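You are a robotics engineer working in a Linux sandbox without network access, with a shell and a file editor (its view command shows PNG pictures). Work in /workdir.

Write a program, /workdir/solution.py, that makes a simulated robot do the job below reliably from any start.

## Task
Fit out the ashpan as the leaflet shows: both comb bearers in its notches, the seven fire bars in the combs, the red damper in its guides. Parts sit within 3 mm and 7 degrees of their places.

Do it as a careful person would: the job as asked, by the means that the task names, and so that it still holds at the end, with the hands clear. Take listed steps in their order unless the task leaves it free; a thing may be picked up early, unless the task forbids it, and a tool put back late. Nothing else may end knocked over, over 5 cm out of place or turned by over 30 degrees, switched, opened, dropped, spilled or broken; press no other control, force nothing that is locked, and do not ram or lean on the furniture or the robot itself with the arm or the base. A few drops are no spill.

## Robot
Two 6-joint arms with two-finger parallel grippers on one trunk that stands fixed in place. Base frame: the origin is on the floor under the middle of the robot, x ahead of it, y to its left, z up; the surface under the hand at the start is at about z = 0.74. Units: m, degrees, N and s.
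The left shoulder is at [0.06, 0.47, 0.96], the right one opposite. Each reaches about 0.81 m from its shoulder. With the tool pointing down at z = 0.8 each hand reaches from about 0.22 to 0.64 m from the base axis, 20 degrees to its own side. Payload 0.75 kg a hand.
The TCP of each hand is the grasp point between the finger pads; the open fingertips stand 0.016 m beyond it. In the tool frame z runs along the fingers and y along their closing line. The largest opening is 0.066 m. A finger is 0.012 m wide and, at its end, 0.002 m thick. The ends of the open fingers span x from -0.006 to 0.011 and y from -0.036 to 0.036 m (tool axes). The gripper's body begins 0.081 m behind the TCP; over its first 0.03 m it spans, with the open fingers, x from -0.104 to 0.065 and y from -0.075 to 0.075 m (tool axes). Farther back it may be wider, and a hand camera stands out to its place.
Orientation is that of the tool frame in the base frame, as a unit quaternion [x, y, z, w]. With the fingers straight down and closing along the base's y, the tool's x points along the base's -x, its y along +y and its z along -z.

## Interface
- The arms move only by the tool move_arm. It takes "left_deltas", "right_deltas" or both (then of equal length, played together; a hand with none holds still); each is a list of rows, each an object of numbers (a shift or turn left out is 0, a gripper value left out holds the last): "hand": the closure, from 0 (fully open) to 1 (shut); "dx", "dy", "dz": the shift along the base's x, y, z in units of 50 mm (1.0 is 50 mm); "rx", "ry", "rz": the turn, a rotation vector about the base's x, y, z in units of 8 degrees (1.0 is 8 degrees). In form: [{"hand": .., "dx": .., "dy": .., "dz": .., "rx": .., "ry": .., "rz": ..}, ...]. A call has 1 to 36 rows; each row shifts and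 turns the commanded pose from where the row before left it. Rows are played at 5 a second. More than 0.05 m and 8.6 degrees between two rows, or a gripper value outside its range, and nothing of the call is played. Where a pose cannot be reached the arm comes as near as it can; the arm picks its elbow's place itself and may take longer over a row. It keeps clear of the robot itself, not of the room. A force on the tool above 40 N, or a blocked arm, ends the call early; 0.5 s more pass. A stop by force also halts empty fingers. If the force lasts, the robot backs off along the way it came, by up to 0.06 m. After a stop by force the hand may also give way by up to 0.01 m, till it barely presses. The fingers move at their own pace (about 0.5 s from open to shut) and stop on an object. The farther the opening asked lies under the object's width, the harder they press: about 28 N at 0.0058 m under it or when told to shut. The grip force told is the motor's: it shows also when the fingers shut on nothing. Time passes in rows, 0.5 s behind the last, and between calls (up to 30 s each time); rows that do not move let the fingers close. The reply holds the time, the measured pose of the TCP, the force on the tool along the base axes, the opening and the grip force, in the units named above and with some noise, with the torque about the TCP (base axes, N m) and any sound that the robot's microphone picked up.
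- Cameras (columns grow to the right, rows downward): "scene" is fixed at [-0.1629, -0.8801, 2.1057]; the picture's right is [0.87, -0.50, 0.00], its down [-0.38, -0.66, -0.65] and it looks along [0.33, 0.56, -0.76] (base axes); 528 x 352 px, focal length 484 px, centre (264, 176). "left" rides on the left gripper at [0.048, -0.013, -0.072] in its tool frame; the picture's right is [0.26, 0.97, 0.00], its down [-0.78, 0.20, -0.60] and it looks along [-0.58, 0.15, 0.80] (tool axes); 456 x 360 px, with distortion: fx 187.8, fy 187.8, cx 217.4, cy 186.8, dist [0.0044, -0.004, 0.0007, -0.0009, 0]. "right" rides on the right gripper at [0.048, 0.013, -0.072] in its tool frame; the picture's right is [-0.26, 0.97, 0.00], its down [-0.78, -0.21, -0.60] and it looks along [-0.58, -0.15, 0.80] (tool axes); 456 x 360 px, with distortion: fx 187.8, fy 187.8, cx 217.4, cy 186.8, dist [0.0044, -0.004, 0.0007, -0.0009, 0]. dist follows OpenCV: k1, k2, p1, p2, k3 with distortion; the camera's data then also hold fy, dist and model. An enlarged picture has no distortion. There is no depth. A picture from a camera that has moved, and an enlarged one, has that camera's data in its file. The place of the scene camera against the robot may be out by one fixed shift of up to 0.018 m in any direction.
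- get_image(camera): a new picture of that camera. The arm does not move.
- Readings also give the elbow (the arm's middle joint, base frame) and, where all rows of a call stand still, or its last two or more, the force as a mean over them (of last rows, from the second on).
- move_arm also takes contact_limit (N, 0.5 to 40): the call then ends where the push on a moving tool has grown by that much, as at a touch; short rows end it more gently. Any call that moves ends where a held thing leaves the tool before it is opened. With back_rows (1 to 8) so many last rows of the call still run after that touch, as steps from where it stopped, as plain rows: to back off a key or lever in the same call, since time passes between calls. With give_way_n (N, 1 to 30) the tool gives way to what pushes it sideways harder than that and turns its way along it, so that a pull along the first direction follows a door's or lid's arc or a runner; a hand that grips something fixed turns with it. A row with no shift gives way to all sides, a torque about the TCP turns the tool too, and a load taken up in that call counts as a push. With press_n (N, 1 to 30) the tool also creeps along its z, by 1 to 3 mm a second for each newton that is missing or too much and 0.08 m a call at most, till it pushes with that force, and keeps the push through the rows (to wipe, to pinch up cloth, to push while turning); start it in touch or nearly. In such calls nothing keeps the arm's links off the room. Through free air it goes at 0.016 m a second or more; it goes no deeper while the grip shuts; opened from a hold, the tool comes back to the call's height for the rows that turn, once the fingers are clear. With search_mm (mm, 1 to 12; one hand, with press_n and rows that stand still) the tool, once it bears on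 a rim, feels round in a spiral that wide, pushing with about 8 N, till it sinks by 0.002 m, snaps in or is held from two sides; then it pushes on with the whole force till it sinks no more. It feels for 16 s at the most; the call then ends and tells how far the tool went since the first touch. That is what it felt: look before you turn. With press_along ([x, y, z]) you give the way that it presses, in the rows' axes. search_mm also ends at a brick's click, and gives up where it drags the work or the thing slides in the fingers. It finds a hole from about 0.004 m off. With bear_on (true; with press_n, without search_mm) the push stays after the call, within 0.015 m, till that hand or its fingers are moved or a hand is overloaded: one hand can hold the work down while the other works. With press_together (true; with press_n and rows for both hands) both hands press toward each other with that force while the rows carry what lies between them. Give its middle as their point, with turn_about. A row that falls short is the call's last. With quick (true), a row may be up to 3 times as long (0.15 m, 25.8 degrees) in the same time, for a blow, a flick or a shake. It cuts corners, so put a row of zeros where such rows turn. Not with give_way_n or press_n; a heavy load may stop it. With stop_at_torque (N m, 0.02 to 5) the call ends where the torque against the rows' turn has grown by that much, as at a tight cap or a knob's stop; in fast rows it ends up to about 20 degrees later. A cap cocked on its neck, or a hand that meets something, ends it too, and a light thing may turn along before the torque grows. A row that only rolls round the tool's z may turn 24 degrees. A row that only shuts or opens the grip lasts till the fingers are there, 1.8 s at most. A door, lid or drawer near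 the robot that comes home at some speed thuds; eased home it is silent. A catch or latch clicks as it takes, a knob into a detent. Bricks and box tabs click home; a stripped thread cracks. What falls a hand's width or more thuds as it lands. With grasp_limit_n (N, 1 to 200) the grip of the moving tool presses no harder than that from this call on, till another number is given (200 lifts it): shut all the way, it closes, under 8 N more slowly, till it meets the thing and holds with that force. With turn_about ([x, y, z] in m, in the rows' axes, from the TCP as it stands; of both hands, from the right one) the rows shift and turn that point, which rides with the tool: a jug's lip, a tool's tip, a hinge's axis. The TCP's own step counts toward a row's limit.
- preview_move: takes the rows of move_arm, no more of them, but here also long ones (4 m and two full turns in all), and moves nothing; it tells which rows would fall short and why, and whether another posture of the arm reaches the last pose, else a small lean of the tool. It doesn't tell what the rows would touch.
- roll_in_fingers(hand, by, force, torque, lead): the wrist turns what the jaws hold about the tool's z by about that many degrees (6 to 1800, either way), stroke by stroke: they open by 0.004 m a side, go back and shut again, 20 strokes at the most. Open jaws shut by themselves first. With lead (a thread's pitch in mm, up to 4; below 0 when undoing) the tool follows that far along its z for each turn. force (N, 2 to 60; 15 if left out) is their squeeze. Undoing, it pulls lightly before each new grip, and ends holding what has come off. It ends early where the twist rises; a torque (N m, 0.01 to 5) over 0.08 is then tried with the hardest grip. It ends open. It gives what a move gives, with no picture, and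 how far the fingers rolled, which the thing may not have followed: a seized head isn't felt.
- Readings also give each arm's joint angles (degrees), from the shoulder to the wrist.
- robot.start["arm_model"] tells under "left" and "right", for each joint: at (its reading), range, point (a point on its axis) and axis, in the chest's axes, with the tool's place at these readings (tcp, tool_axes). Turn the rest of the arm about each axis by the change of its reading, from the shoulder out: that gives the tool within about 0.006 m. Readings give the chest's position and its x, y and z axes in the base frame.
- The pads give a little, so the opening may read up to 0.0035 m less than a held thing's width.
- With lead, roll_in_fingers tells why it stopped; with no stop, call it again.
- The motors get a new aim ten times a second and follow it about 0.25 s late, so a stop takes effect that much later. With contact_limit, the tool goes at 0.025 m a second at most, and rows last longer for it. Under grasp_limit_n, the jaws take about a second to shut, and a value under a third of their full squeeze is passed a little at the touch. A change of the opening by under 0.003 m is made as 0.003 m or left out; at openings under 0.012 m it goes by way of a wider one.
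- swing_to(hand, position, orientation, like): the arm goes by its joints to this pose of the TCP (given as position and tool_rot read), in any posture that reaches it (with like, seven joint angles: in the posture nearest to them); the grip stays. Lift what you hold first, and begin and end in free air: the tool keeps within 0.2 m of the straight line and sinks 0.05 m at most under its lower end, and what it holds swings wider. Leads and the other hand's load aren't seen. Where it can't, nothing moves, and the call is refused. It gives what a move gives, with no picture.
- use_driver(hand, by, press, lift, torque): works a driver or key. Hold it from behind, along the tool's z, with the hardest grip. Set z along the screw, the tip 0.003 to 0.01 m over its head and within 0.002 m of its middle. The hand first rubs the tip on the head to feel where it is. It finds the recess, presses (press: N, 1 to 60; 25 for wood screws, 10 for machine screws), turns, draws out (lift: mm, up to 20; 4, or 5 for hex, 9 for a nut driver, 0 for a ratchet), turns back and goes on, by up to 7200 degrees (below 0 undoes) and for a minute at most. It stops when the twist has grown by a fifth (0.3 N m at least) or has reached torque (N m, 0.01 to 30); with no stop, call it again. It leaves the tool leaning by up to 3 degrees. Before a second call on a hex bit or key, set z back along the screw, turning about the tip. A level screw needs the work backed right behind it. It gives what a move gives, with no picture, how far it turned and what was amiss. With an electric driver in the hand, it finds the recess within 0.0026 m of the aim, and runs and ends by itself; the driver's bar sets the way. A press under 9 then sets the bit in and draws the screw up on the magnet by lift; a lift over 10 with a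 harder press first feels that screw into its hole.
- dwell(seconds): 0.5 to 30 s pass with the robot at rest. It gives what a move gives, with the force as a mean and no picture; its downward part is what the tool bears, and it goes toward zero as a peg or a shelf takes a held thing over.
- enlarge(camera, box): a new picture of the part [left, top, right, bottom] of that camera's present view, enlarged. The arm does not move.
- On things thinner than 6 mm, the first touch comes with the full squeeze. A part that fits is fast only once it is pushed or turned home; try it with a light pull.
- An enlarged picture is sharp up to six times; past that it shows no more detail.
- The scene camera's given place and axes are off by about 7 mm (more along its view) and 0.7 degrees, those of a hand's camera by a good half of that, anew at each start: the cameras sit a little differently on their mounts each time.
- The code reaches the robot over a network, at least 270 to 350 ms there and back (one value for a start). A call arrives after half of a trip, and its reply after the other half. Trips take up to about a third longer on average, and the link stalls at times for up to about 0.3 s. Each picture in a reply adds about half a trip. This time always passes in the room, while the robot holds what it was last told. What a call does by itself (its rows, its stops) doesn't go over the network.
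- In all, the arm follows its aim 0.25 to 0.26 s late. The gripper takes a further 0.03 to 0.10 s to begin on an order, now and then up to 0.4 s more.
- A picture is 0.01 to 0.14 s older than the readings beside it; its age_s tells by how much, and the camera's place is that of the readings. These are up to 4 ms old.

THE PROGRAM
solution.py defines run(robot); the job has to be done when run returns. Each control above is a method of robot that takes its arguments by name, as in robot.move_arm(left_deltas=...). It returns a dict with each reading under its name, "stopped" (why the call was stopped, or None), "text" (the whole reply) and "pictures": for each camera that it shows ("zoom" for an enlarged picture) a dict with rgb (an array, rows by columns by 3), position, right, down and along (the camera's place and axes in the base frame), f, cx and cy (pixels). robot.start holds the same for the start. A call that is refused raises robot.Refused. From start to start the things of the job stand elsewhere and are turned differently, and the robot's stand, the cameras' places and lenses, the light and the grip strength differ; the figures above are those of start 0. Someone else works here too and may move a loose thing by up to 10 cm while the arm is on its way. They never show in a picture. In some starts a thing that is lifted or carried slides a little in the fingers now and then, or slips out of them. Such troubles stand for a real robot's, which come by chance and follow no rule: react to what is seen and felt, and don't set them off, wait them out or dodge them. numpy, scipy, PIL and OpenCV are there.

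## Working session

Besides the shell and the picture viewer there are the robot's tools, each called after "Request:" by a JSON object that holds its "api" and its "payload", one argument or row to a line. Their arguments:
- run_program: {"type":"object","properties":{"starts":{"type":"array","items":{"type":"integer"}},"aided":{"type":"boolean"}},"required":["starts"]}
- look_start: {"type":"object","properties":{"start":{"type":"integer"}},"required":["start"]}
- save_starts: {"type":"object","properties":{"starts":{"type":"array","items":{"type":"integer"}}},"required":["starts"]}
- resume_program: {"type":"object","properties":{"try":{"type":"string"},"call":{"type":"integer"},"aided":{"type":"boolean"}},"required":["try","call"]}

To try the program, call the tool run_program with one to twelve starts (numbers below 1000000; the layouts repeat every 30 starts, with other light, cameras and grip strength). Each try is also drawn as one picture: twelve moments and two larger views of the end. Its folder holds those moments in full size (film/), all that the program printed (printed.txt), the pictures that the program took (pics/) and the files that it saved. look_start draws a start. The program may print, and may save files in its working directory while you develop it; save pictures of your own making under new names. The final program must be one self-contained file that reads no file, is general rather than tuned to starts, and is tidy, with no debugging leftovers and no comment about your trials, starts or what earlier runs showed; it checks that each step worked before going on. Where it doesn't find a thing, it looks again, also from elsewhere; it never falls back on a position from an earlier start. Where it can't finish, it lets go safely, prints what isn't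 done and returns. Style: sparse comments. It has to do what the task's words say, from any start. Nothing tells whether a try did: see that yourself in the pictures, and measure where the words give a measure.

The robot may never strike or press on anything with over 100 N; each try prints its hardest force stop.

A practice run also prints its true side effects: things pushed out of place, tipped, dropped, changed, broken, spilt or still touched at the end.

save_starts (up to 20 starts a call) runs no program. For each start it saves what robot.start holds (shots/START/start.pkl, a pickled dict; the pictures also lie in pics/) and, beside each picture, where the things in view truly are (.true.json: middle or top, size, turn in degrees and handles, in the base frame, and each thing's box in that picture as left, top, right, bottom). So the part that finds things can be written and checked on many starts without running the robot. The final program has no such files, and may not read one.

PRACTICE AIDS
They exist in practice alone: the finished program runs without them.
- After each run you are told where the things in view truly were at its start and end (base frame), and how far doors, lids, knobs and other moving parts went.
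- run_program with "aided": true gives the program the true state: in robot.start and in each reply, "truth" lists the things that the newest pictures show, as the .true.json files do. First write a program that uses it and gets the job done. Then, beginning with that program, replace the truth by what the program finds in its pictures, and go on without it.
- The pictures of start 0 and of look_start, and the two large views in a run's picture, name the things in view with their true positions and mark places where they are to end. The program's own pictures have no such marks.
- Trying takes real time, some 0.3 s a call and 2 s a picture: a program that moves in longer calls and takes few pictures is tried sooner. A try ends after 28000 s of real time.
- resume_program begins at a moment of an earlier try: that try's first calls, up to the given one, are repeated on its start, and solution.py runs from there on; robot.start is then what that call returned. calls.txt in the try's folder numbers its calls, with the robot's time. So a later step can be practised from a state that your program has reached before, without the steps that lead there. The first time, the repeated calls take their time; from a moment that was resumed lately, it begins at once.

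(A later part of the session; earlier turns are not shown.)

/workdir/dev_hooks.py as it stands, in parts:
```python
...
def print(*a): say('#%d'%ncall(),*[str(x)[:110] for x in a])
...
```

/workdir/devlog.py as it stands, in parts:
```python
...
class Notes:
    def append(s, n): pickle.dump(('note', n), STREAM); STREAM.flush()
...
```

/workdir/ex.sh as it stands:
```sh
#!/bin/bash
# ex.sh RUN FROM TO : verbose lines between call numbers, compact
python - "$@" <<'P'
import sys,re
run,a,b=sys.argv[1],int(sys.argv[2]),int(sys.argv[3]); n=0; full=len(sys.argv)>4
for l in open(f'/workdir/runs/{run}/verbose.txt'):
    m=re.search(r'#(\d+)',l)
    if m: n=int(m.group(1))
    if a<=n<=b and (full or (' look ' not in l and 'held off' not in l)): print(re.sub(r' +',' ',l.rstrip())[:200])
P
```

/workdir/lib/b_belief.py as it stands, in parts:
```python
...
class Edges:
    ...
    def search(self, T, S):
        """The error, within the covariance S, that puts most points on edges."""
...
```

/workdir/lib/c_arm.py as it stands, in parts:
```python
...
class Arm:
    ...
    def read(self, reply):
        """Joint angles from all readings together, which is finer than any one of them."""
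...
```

View /workdir/v/a.png

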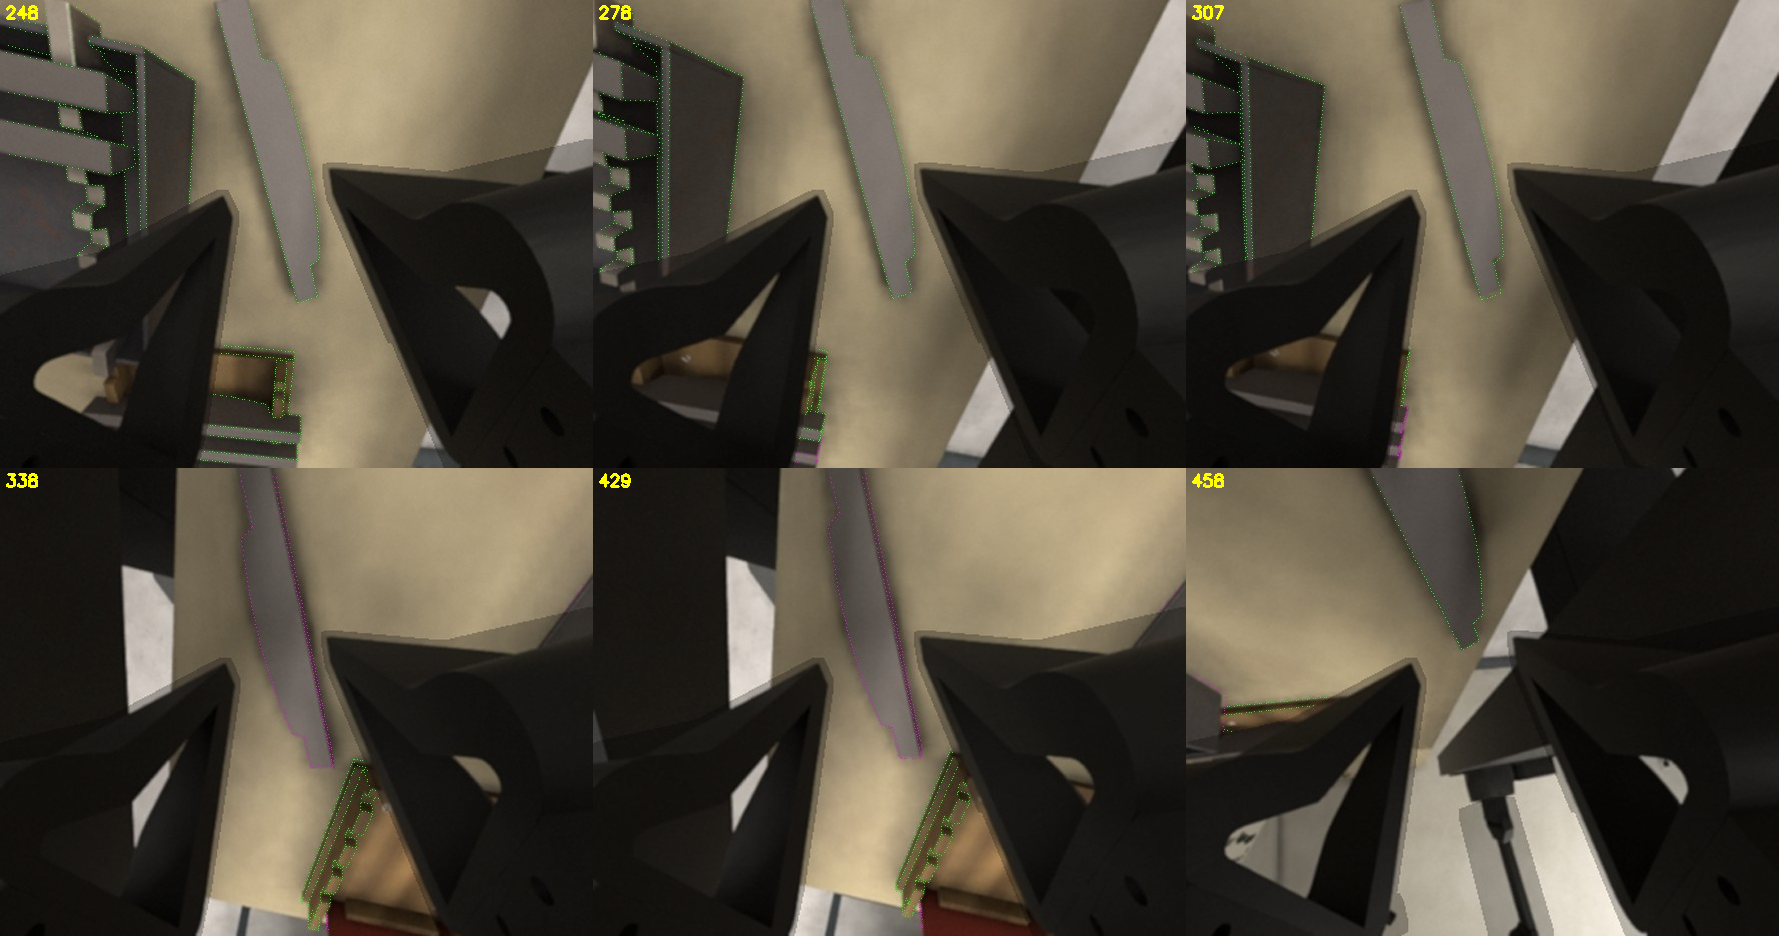

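```bash
cd /workdir; python3 - <<'P'
import glob,re,numpy as np
F=[];Z=[]
for f in glob.glob('runs/02[6-9]_*/verbose.txt')+glob.glob('runs/03*/verbose.txt'):
    L=open(f).read().split('\n')
    for i,l in enumerate(L):
        if l.startswith('TAKE') and re.search(r'(bar|bea)\d+ \w+ r0 ',l):
            last=None
            for m in L[i+1:i+40]:
                if ' reach ' in m: last=m
                if re.search(r'gap \w 0.0 ->',m) or m.startswith('!!'): break
            if last:
                g=re.search(r'miss \[([^\]]*)\] F \[([^\]]*)\]',last); Z.append(float(g.group(1).split()[2])); F.append(float(g.group(2).split()[2]))
print(len(F),'Fz',np.percentile(F,[1,10,50,90,97,99,100]),'miss z',np.percentile(Z,[1,10,50,90,99]))
P
grep -h "DRAG #" -A9 runs/029_start490848/verbose.txt runs/029_start700008/verbose.txt runs/030*/verbose.txt | grep reach | cut -c1-110; ./ex.sh 032_start58524 355 448 | grep -E "TAKE|PASS|SET|LAY|PUT|held|swing|SEATED|!!" | cut -c1-120
```

```text
400 Fz [-2.301 -0.01   1.     1.8    2.1    2.5    3.   ] miss z [-1.5204 -0.841   0.105   1.091   1.8403]
  #404 reach l z 32.5 miss [-1.63  0.33 -1.84] F [0.6 0.4 2.2] gap 0.0
  #405 reach l z 19.5 miss [ 0.45 -1.21  5.22] F [-5.3  0.7 18. ] gap 0.0
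  #406 reach l z 19.5 miss [ 5.99 -3.05  5.21] F [ 3.8 -1.3  3.8] gap 0.0
  #407 reach l z 19.5 miss [ 6.31 -4.6   5.32] F [ 4.7 -1.9  2. ] gap 0.0
  #408 reach l z 24.8 miss [-0.47 -0.13  0.02] F [-0.3 -0.3 -0.4] gap 0.0
  #409 reach l z 84.8 miss [ 0.56 -0.16  0.18] F [-0.1  0.  -2.2] gap 0.0
  #358 reach l z 34.6 miss [-0.9   0.97 -0.21] F [ 0.1 -0.4  1.5] gap 0.0
  #359 reach l z 21.6 miss [0.37 0.14 4.09] F [-3.8  2.4 13.1] gap 0.0
  #360 reach l z 19.6 miss [ 1.06 -0.4   5.65] F [-3.9  1.8 17.1] gap 0.0
  #361 reach l z 19.6 miss [ 4.88 -3.    5.66] F [ 3.  -1.2  3.3] gap 0.0
  #362 reach l z 19.6 miss [ 4.62 -3.41  6.13] F [ 2.2 -2.4  1.7] gap 0.0
  #363 reach l z 25.7 miss [-0.61  0.68 -0.02] F [-0.9  0.4 -1.3] gap 0.0
  #432 reach l z 40.5 miss [-1.12  0.74 -1.95] F [ 0.  -0.8 -0.1] gap 0.0
  #433 reach l z 27.5 miss [-1.32  0.17 -0.84] F [-0.6  0.3  0.4] gap 0.0
  #434 reach l z 25.5 miss [-1.09 -0.   -0.38] F [-1.5  1.2  2.3] gap 0.0
  #435 reach l z 23.5 miss [ 0.18 -0.84  1.16] F [-3.   0.6  5.3] gap 0.0
  #436 reach l z 21.5 miss [ 0.8  -1.81  2.97] F [-3.1  0.9 10.1] gap 0.0
  #437 reach l z 21.5 miss [ 3.87 -0.99  3.44] F [ 3.4 -0.9  1.4] gap 0.0
 held [-1.8 0.26 2.11 0.35 0.18 0.44] doubt [0.59 0.25 1.27 0.25 0.46 0.29]
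PUT #362 damper left
 held [-2.62 0.09 3.53 0.44 -3.37 0.19] doubt [0.27 0.14 0.3 0.17 0.2 0.16]
 held [-1.77 0.11 2.77 0.57 -3.38 0.17] doubt [0.2 0.13 0.27 0.18 0.23 0.15]
 held [-1.96 0.17 2.52 0.69 -3.29 0.28] doubt [0.21 0.12 0.26 0.17 0.2 0.14]
 held [-2.05 0.21 1.88 0.23 -3.24 0.21] doubt [0.19 0.12 0.25 0.21 0.19 0.14]
 held [-3.02 0.2 2.75 0.54 -4.46 0.31] doubt [0.27 0.13 0.29 0.23 0.22 0.14]
!! #379 Looking again: the damper has shifted too far in the fingers
PUT #401 damper left
 held [-2. 0.24 2.96 -0.11 -2.56 0.18] doubt [0.24 0.11 0.34 0.19 0.21 0.14]
 held [-2.22 0.11 4.11 0.39 -2.8 0.16] doubt [0.27 0.11 0.3 0.19 0.23 0.16]
 held [-2.58 0.04 4.88 0.21 -2.55 0.09] doubt [0.26 0.12 0.32 0.21 0.26 0.18]
 held [-2.41 0. 4.9 -0.03 -2.51 0.12] doubt [0.26 0.12 0.32 0.23 0.27 0.2 ]
 held [-1.68 -0.15 4.45 -0.08 -2.24 -0.17] doubt [0.22 0.12 0.31 0.21 0.31 0.2 ]
 held [-1.69 -0.11 3.71 -0.16 -0.33 -0.17] doubt [0.22 0.12 0.47 0.21 0.84 0.2 ]
 SEATED damper [-0.79 0.65 0.1 0. -0.31 0.37] doubt [0.25 0.2 0.39 0.25 0.77 0.23]
!! #448 All parts are in their places.
```

```bash
cd /workdir && ls && wc -l lib/*.py && cat mk.sh && grep -n "def shut_on" -A60 lib/j_job.py
```

```text
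an1.py
an2.py
an3.py
an4.py
an5.py
an6.py
an7.py
ba2.pkl
cal1.pkl
cal1.py
cal2.py
cases.py
chk1.py
dev_ba.py
dev_ba2.py
dev_ba3.py
dev_cad.py
dev_hooks.py
dev_rect.py
dev_resume.py
dev_truth.py
devlog.py
ex.sh
fing1.py
fing2.py
hand_ov.py
insp_cases.py
layouts.py
lib
measure.py
merge.py
mk.sh
mkstates.py
mktruth.py
mont.py
old020
old021_lib
old022_lib
old023_lib
old024_lib
old025_lib
old028_lib
old030_lib
old_j_job.py
ov.py
pics
plain_028.py
plot.py
replay.py
runs
shots
sol.py
solution.py
src
st
start0
state.py
t_25.py
t_col.py
t_cover.py
t_ekf.py
t_far.py
t_final.py
t_find.py
t_find2.py
t_find3.py
t_gauge.py
t_hist.py
t_insp.py
t_insp2.py
t_insp3.py
t_map.py
t_moved.py
t_near.py
t_pan.py
t_plan.py
t_pull.py
t_pull2.py
t_pull3.py
t_put.py
t_re.py
t_ref.py
t_ref2.py
t_ref3.py
t_ref4.py
t_s11.py
t_self.py
t_shift.py
t_table.py
t_views.py
t_why.py
t_why62.py
tools_layouts.py
v
verbose.txt
x_first.py
x_second.py
x_servo.py
x_servo2.py
x_servo3.py
x_servo4.py
x_stock.py
x_survey.py
x_zoom.py
   221 lib/a_geom.py
   254 lib/b_belief.py
   179 lib/c_arm.py
   139 lib/d_rig.py
    75 lib/e_route.py
   219 lib/f_find.py
   325 lib/g_plan.py
   212 lib/h_scout.py
   373 lib/j_job.py
  1997 total
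#!/bin/bash
# mk.sh [extra files] : builds sol.py (library only) and solution.py
cd /workdir; cat lib/[a-z]_*.py > sol.py; cat sol.py "$@" > solution.py
30:    def shut_on(self, arm, part, grip, gap):
31-        rig = self.rig
32-        self.approach(arm, part, grip.tool(part.pose(), HOVER), gap)
33-        if gap < 0.03:
34-            rig.set_gap(arm, gap)
35-        tight = not rig.holder(part) and not rig.clear(arm, grip.tool(part.pose(), 0.02), gap, part, 6 * MM)
36-        for height in (0.04, 0.02, 0) if tight else (0.02, 0):
37-            for _ in range(3):
38-                goal = grip.tool(part.pose(), height)
39-                rig.reach(arm, goal, free=height > 0)
40-                miss = step_between(goal, arm.tool.pose())[:3]
41-                if miss @ grip.outward(part.pose()) > 5 * MM:
42-                    self.planner.caution = min(self.planner.caution + 1.5, 4.5)
43-                    raise Setback(f'the fingers do not get down beside a {part.kind}')
44-                if abs(miss @ goal[:3, 1]) < 1.2 * MM and np.linalg.norm(miss) < (4 if height else 2) * MM:
45-                    break
46-        rig.set_gap(arm, 0)
47-        if not max(grip.tilted(0).width - 4 * MM, MM) < arm.gap < grip.width + 2.5 * MM:
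48-            raise Setback(f'the fingers did not shut on a {part.kind}')
49-        self.planner.caution = 0
50-
51-    def pull_pan(self, arm, grip, goal):
52-        rig, pan = self.rig, self.pan
53-        self.shut_on(arm, pan, grip, grip.width + 0.012)
54-        if self.planner.pan_home is None:
55-            self.planner.pan_home = pan.pose()
56-        moved = rig.slide(arm, arm.tool.pose(), goal @ invert(pan.pose()) @ arm.tool.pose())
57-        pan.reset(None, upright(moved @ pan.pose(), TABLE), spread((4, 4, 0.3), (0.1, 0.1, 4)))
58-        rig.set_gap(arm, grip.width + 0.012)
59-        rig.reach(arm, raised(arm.tool.pose(), HOVER), pace=0.02)
60-
61-    def drag(self, arm, part, touch, shift):
62-        """Slide a part under the shut fingertips; the soft arm presses by being sent a little too low."""
63-        rig = self.rig
64-        self.approach(arm, part, raised(part.pose() @ touch, HOVER), 0)
65-        rig.set_gap(arm, 0)
66-        rig.reach(arm, raised(part.pose() @ touch, 0.01))
67-        for depth in (3, 5, 7, 9):
68-            pressed = raised(part.pose() @ touch, -depth * MM)
69-            rig.reach(arm, pressed, pace=0.006, free=False)
70-            if arm.force[2] > 14:
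71-                break
72-        rig.slide(arm, pressed, pose(shift) @ pressed)
73-        part.reset(None, pose(shift) @ part.pose(), spread(3, (6, 2, 4)))
74-        rig.reach(arm, raised(arm.tool.pose(), HOVER))
75-
76-    def take(self, arm, part, grip, gap):
77-        rig, giver, straight = self.rig, self.rig.holder(part), grip.tilted(0)
78-        self.shut_on(arm, part, grip, gap)
79-        off = step_between(invert(grip.local), invert(arm.tool.pose()) @ part.pose())
80-        part.reset(arm.tool, pose(off[:3] * (1, 0, 1)) @ invert(straight.local), spread((1, 0.4, 1), (2, 2, 0.7)))
81-        arm.held, arm.grip = part, straight
82-        if giver:
83-            self.let_go(giver, arm.tool)
84-        else:
85-            rig.reach(arm, raised(arm.tool.pose(), HOVER))
86-        self.check_load(arm)
87-        if not giver and np.linalg.norm(step_between(arm.grip.local, straight.local)[3:]) > 30 * DEG:
88-            rig.reach(arm, raised(arm.tool.pose(), 2 * MM - HOVER), free=False)
89-            part.local = invert(straight.local)
90-            self.let_go(arm, None)
```

```bash
cd /workdir && cat lib/j_job.py
```

```text
# ---------------------------------------------------------------- handling parts

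class Handler:
    """The steps of taking and placing a part; each is checked, and a failed check is a Setback."""

    def __init__(self, rig, scout, planner):
        self.rig, self.scout, self.planner, self.pan = rig, scout, planner, scout.pan

    def confirm(self, pictures, thing, looseness):
        """Make sure that the pictures bear out a thing, if need be by letting it lie further off."""
        if support(pictures, thing, 40) < ENOUGH[thing.kind]:
            thing.loosen(looseness)
            for picture in pictures:
                self.rig.study(picture, [thing])
            if support(pictures, thing, 40) < ENOUGH[thing.kind]:
                raise Setback(f'a {thing.kind} is not where it was expected')

    def approach(self, arm, thing, T, gap):
        """Take the open hand to a pose above a thing, and measure the thing from there."""
        if not self.rig.holder(thing):
            self.scout.park(self.rig.other(arm))
        self.rig.set_gap(arm, max(gap, 0.03))
        self.rig.go(arm, arm.solve(T))
        free = np.ones(6) if thing.kind not in FIXTURES else np.array([1, 1, 0, 0, 0, 1])
        thing.loosen(spread((1.5, 1.5, 0.3), (1, 0.3, 1)) * free)
        self.confirm([self.scout.look(arm)], thing, spread((4, 4, 2), (6, 2, 3)) * free)

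    def shut_on(self, arm, part, grip, gap):
        rig = self.rig
        self.approach(arm, part, grip.tool(part.pose(), HOVER), gap)
        if gap < 0.03:
            rig.set_gap(arm, gap)
        tight = not rig.holder(part) and not rig.clear(arm, grip.tool(part.pose(), 0.02), gap, part, 6 * MM)
        for height in (0.04, 0.02, 0) if tight else (0.02, 0):
            for _ in range(3):
                goal = grip.tool(part.pose(), height)
                rig.reach(arm, goal, free=height > 0)
                miss = step_between(goal, arm.tool.pose())[:3]
                if miss @ grip.outward(part.pose()) > 5 * MM:
                    self.planner.caution = min(self.planner.caution + 1.5, 4.5)
                    raise Setback(f'the fingers do not get down beside a {part.kind}')
                if abs(miss @ goal[:3, 1]) < 1.2 * MM and np.linalg.norm(miss) < (4 if height else 2) * MM:
                    break
        rig.set_gap(arm, 0)
        if not max(grip.tilted(0).width - 4 * MM, MM) < arm.gap < grip.width + 2.5 * MM:
            raise Setback(f'the fingers did not shut on a {part.kind}')
        self.planner.caution = 0

    def pull_pan(self, arm, grip, goal):
        rig, pan = self.rig, self.pan
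        self.shut_on(arm, pan, grip, grip.width + 0.012)
        if self.planner.pan_home is None:
            self.planner.pan_home = pan.pose()
        moved = rig.slide(arm, arm.tool.pose(), goal @ invert(pan.pose()) @ arm.tool.pose())
        pan.reset(None, upright(moved @ pan.pose(), TABLE), spread((4, 4, 0.3), (0.1, 0.1, 4)))
        rig.set_gap(arm, grip.width + 0.012)
        rig.reach(arm, raised(arm.tool.pose(), HOVER), pace=0.02)

    def drag(self, arm, part, touch, shift):
        """Slide a part under the shut fingertips; the soft arm presses by being sent a little too low."""
        rig = self.rig
        self.approach(arm, part, raised(part.pose() @ touch, HOVER), 0)
        rig.set_gap(arm, 0)
        rig.reach(arm, raised(part.pose() @ touch, 0.01))
        for depth in (3, 5, 7, 9):
            pressed = raised(part.pose() @ touch, -depth * MM)
            rig.reach(arm, pressed, pace=0.006, free=False)
            if arm.force[2] > 14:
                break
        rig.slide(arm, pressed, pose(shift) @ pressed)
        part.reset(None, pose(shift) @ part.pose(), spread(3, (6, 2, 4)))
        rig.reach(arm, raised(arm.tool.pose(), HOVER))

    def take(self, arm, part, grip, gap):
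        rig, giver, straight = self.rig, self.rig.holder(part), grip.tilted(0)
        self.shut_on(arm, part, grip, gap)
        off = step_between(invert(grip.local), invert(arm.tool.pose()) @ part.pose())
        part.reset(arm.tool, pose(off[:3] * (1, 0, 1)) @ invert(straight.local), spread((1, 0.4, 1), (2, 2, 0.7)))
        arm.held, arm.grip = part, straight
        if giver:
            self.let_go(giver, arm.tool)
        else:
            rig.reach(arm, raised(arm.tool.pose(), HOVER))
        self.check_load(arm)
        if not giver and np.linalg.norm(step_between(arm.grip.local, straight.local)[3:]) > 30 * DEG:
            rig.reach(arm, raised(arm.tool.pose(), 2 * MM - HOVER), free=False)
            part.local = invert(straight.local)
            self.let_go(arm, None)
            raise Setback(f'a {part.kind} swung down in the fingers')

    def let_go(self, arm, parent):
        part, arm.held = arm.held, None
        part.attach(parent)
        self.rig.set_gap(arm, max(arm.gap + 6 * MM, 12.5 * MM))
        self.rig.reach(arm, pose(arm.grip.outward(part.pose()) * HOVER) @ arm.tool.pose(), pace=0.02)

    def both_views(self, arm, watcher, part):
        return ([self.scout.look(watcher, part.middle())] if watcher else []) + [self.scout.look(arm)]

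    def check_load(self, arm, watcher=None):
        """Measure how the part lies in the fingers, since it may slide or swing there."""
        part = arm.held
        part.loosen(spread((1.2, 0.1, 1.5), (0.5, 2, 0.2)), adjoint(arm.grip.pinch))
        pictures = self.both_views(arm, watcher, part)
        if any(support([picture], part, 60) < ENOUGH[part.kind] for picture in pictures):
            self.find_swing(arm, pictures)
        self.confirm(pictures, part, spread((4, 1, 4), (4, 5, 2)))
        arm.grip = arm.grip.moved(invert(part.local))
        return pictures

    def find_swing(self, arm, pictures):
        """Try the held part at all angles about the line through the pads, and keep the best."""
        part, pinch, options = arm.held, arm.grip.pinch, []
        before = part.local
        part.loosen(spread((2, 0.2, 2), (1.5, 3, 0.5)), adjoint(pinch))
        for angle in np.arange(-12, 13) * 6 * DEG:
            part.local = before @ pinch @ pose(turn=(0, angle, 0)) @ invert(pinch)
            for picture in pictures:
                self.rig.study(picture, [part], trial=True)
            values, counts = np.array([picture.support.get(part, (0, 0)) for picture in pictures]).T
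            options.append(((values - 0.4) @ counts ** 0.5 - 2 * abs(angle), part.local))
        part.local = max(options, key=lambda option: option[0])[1]
        for picture in pictures:
            self.rig.study(picture, [part])

    def pass_on(self, giver, seat):
        """Get the part into a better grip: by way of the table where it stands there, else from hand to hand."""
        rig, part, puts = self.rig, giver.held, self.planner.puts(seat)
        depot = self.planner.depot(giver, giver.grip, part, puts)
        relay = self.planner.relay(giver, giver.grip, part.kind, puts) if depot is None else None
        if relay is None:
            return self.set_down(giver, depot)
        meeting, grip = relay
        self.scout.park(rig.other(giver))
        rig.go(giver, giver.solve(meeting @ invert(part.local)))
        self.check_load(giver)
        self.take(rig.other(giver), part, grip, grip.width + 0.012)

    def lower(self, arm, T, free):
        """Bring the held part to a pose, straight."""
        goal = T @ invert(arm.held.local)
        if not arm.allows(arm.solve(goal), -5 * DEG) or self.rig.open_room([(PALM, goal)]) < 0:
            raise Setback(f'the {arm.held.kind} has shifted too far in the fingers')
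        self.rig.reach(arm, goal, free=free)
        if arm.tool.pose()[2, 3] > goal[2, 3] + 9 * MM:
            raise Setback(f'something is in the way of the {arm.held.kind}')

    def hover(self, arm, above, T):
        """Hold the part above the pose T, with the other hand's camera on it where that can be."""
        rig, part = self.rig, arm.held
        self.scout.park(rig.other(arm))
        rig.go(arm, arm.solve(above @ invert(part.local)))
        return self.scout.watch(rig.other(arm), T, part.shape)

    def check_both(self, arm, watcher):
        """Measure the held part, and make sure that the pan still stands under it."""
        self.confirm(self.check_load(arm, watcher), self.pan, spread((5, 5, 0), (0, 0, 3)))

    def put(self, arm, seat, local):
        part = arm.held
        watcher = self.hover(arm, self.pan.pose() @ seat.hover @ local, self.pan.pose() @ seat.stops[0] @ local)
        self.pan.loosen(spread((1, 1, 0), (0, 0, 0.5)))
        self.check_both(arm, watcher)
        for stop in seat.stops:
            for _ in range(4):
                self.lower(arm, self.pan.pose() @ stop @ local, stop is seat.stops[0])
                self.check_both(arm, watcher)
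                miss = step_between(self.pan.pose() @ stop @ local, part.pose())
                if (np.abs(np.r_[miss[:3] @ part.pose()[:3, :3], miss[3:]]) < spread((1.8, 1.2, 2.5), 2.5)).all():
                    break
        for _ in range(3):
            self.lower(arm, raised(self.pan.pose() @ local, MM), False)
            self.check_both(arm, watcher)
            if seat.holds(part, 5 * MM):
                break
        else:
            raise Setback(f'{seat.name} does not go down into its place')
        self.let_go(arm, self.pan)
        part.reset(self.pan, local, spread((1.2, 0.7, 1), (3, 1, 1)))
        self.rig.set_gap(arm, 0.04)
        self.confirm(self.both_views(arm, watcher, part), part, spread(4, (6, 3, 3)))
        if not seat.holds(part):
            raise Setback(f'{seat.name} does not sit right')

    def set_down(self, arm, T=None):
        """Stand the held part on the table, at T if that is given."""
        T = self.planner.depot(arm, arm.grip, arm.held) if T is None else T
        if T is None:
            return self.lay_down(arm)
        self.check_load(arm, self.hover(arm, raised(T, HOVER), raised(T, HOVER)))
        for height in (0.012, 0):
            self.lower(arm, raised(T, height), height > 0)
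        self.let_go(arm, None)

    def lay_down(self, arm):
        """Lower the hand to a bare patch and let go; a part that hangs askew is turned back as its low end touches."""
        rig, grip = self.rig, arm.grip.tilted(0)
        T = self.planner.depot(arm, grip, arm.held)
        if T is None:
            raise Setback(f'there is no room to lay a {arm.held.kind} down')
        self.scout.park(rig.other(arm))
        rig.go(arm, arm.solve(grip.tool(T, 2 * HOVER)))
        with contextlib.suppress(Setback):
            rig.reach(arm, grip.tool(T, 2 * MM), free=False)
        if arm.held:
            arm.held.local = invert(grip.local)
            self.let_go(arm, None)

    def back_off(self, arm):
        """After a setback: note a lost part, and draw the hand out of the work."""
        rig = self.rig
        if arm.lost_load():
            arm.held.attach(None)
            arm.held.known, arm.held = False, None
        if rig.room(arm, arm.joints.q) < 0.015:
            if arm.held is None and arm.gap < 0.05:
                rig.set_gap(arm, max(arm.gap + 5 * MM, 12.5 * MM))
            way = np.array([0, 0, 1]) if arm.held else unit(np.array([0, 0, 0.5]) - arm.tool.pose()[:3, 2])
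            rig.reach(arm, pose(way * HOVER) @ arm.tool.pose(), free=False)


# ---------------------------------------------------------------- the job

class Job:
    MOST_SETBACKS, MOST_IN_A_ROW = 32, 13

    def __init__(self, robot):
        self.rig = Rig(robot)
        self.scout = Scout(self.rig)
        self.planner = Planner(self.rig, self.scout.pan)
        self.handler = Handler(self.rig, self.scout, self.planner)
        self.spot, self.surveys, self.in_a_row = None, 0, 0

    def seated(self, part):
        return not self.rig.holder(part) and any(seat.holds(part) for seat in self.scout.seats)

    def open_seats(self):
        parts = [part for part in self.rig.known() if not self.rig.holder(part)]
        return [seat for seat in self.scout.seats if not any(map(seat.holds, parts))]

    def survey(self):
        self.surveys += 1
        return self.scout.survey((0, 25, -25)[(self.surveys - 1) % 3])

    def take_stock(self):
        """Find everything at the start; after a setback, find again what may have moved."""
        rig, scout = self.rig, self.scout
        for arm in sorted(rig.arms, key=lambda arm: not arm.lost_load()):
            if arm.lost_load():
                self.spot = arm.held.middle()
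            self.handler.back_off(arm)
        if self.spot is None:
            pictures, self.spot = scout.calibrate(self.survey()), scout.pan.middle()
        else:
            near = [t for t in rig.known() if np.linalg.norm((t.middle() - self.spot)[:2]) < 0.12 and not rig.holder(t)]
            for thing in near:
                if not scout.settle(thing):
                    thing.loosen(spread((1.5, 1.5, 0), (0, 0, 0.7)) if thing.kind in FIXTURES else spread(1, (2, 0.7, 0.7)))
            pictures = scout.circle(np.r_[self.spot[:2], TABLE + 0.03], 0.25)
            for thing in near:
                if thing.kind not in FIXTURES and not self.seated(thing):
                    thing.known = support(pictures, thing, 200) > ENOUGH[thing.kind] + 0.25
            scout.review(pictures, [thing for thing in rig.known() if thing.kind != 'rack'])
        scout.search(pictures, (1500, 800, 800, 600))
        if scout.missing():
            pictures = pictures[-30:] + self.survey()
            scout.review(pictures, rig.known())
            scout.search(pictures, (1500, 800, 400, 300, 300))
        if not scout.pan.known:
            raise Setback('the ashpan is not in sight')

    def strays(self):
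        """Parts that lie loose in or on the pan."""
        return [part for part in self.rig.known() if part.kind not in FIXTURES and self.scout.in_pan(part)
                and not self.seated(part) and not self.rig.holder(part)]

    def fetch(self, seat):
        """Take a part for the seat, or a stray one off the pan; if none can be gripped, slide one clear."""
        parts, puts = self.strays(), self.planner.puts(seat)
        if not puts:
            raise Setback(f'no hand reaches the place of {seat.name}')
        if not parts:
            parts = [part for part in self.rig.known() if part.kind == seat.kind and not self.seated(part)]
            if not parts:
                self.spot = next((t.middle() for t in self.scout.missing(seat.kind) if t.pose()[2, 3] > 0.5), self.spot)
                raise Setback(f'no {seat.kind} is in sight')
            parts = self.planner.rank(parts, [s for s in self.open_seats() if s.kind == seat.kind])
        for part in parts:
            self.spot, plan = part.middle(), self.planner.pick(part, puts if part.kind == seat.kind else None)
            if plan:
                return self.handler.take(plan[0], part, *plan[1:])
        for part in parts:
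            self.spot, plan = part.middle(), self.planner.rescue(part, puts if part.kind == seat.kind else None)
            if plan:
                self.handler.drag(plan[0], part, *plan[1:])
                self.spot = part.middle()
                raise Setback(f'a {part.kind} had to be slid clear')
        raise Setback(f'no grip takes a {seat.kind} to its seat')

    def draw_in(self):
        """Slide the pan nearer where some of its seats are out of reach."""
        for _ in range(4):
            plan = self.open_seats() and self.planner.pull(self.open_seats())
            if not plan:
                return
            self.spot = self.scout.pan.middle()
            self.handler.pull_pan(*plan)
            self.take_stock()

    def fit(self, seat):
        for _ in range(8):
            arm = next((arm for arm in self.rig.arms if arm.held), None)
            if arm is None:
                self.fetch(seat)
            elif arm.held.kind != seat.kind or self.strays():
                self.handler.set_down(arm)
            else:
                local = self.planner.put(arm, arm.grip, seat)[1]
                if local is not None:
                    self.spot = self.scout.pan.middle()
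                    self.handler.put(arm, seat, local)
                    self.in_a_row = self.planner.variety = 0
                    return
                self.handler.pass_on(arm, seat)
        raise Setback(f'no hand can seat {seat.name}')

    def inspect(self):
        scout = self.scout
        scout.pan.loosen(spread((1.5, 1.5, 0), (0, 0, 0.7)))
        parts = [part for part in self.rig.known() if scout.settle(part)]
        scout.review(scout.circle(scout.pan.middle(), 0.25), parts)
        if self.open_seats():
            raise Setback(f'{self.open_seats()[0].name} is not in its place')

    def work(self):
        for _ in range(self.MOST_SETBACKS):
            try:
                self.take_stock()
                if any(arm.held for arm in self.rig.arms):
                    self.fit(self.open_seats()[0])
                self.draw_in()
                while self.open_seats():
                    self.fit(self.open_seats()[0])
                return self.inspect()
            except (Setback, self.rig.robot.Refused) as setback:
                print('Looking again:', setback)
                self.planner.variety = self.in_a_row
                self.in_a_row += 1
                if self.in_a_row == self.MOST_IN_A_ROW:
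                    return

    def finish(self):
        """Let go of whatever is held, take the hands away and tell what is left undone."""
        for arm in self.rig.arms:
            try:
                self.handler.back_off(arm)
                if arm.held:
                    self.handler.lay_down(arm)
                self.scout.park(arm)
            except (Setback, self.rig.robot.Refused) as setback:
                print(f'The {arm.side} hand stays where it is:', setback)
        left = [seat.name for seat in self.open_seats()]
        print('Not done: ' + ', '.join(left) if left else 'All parts are in their places.')


def run(robot):
    job = Job(robot)
    try:
        job.work()
    finally:
        job.finish()
```

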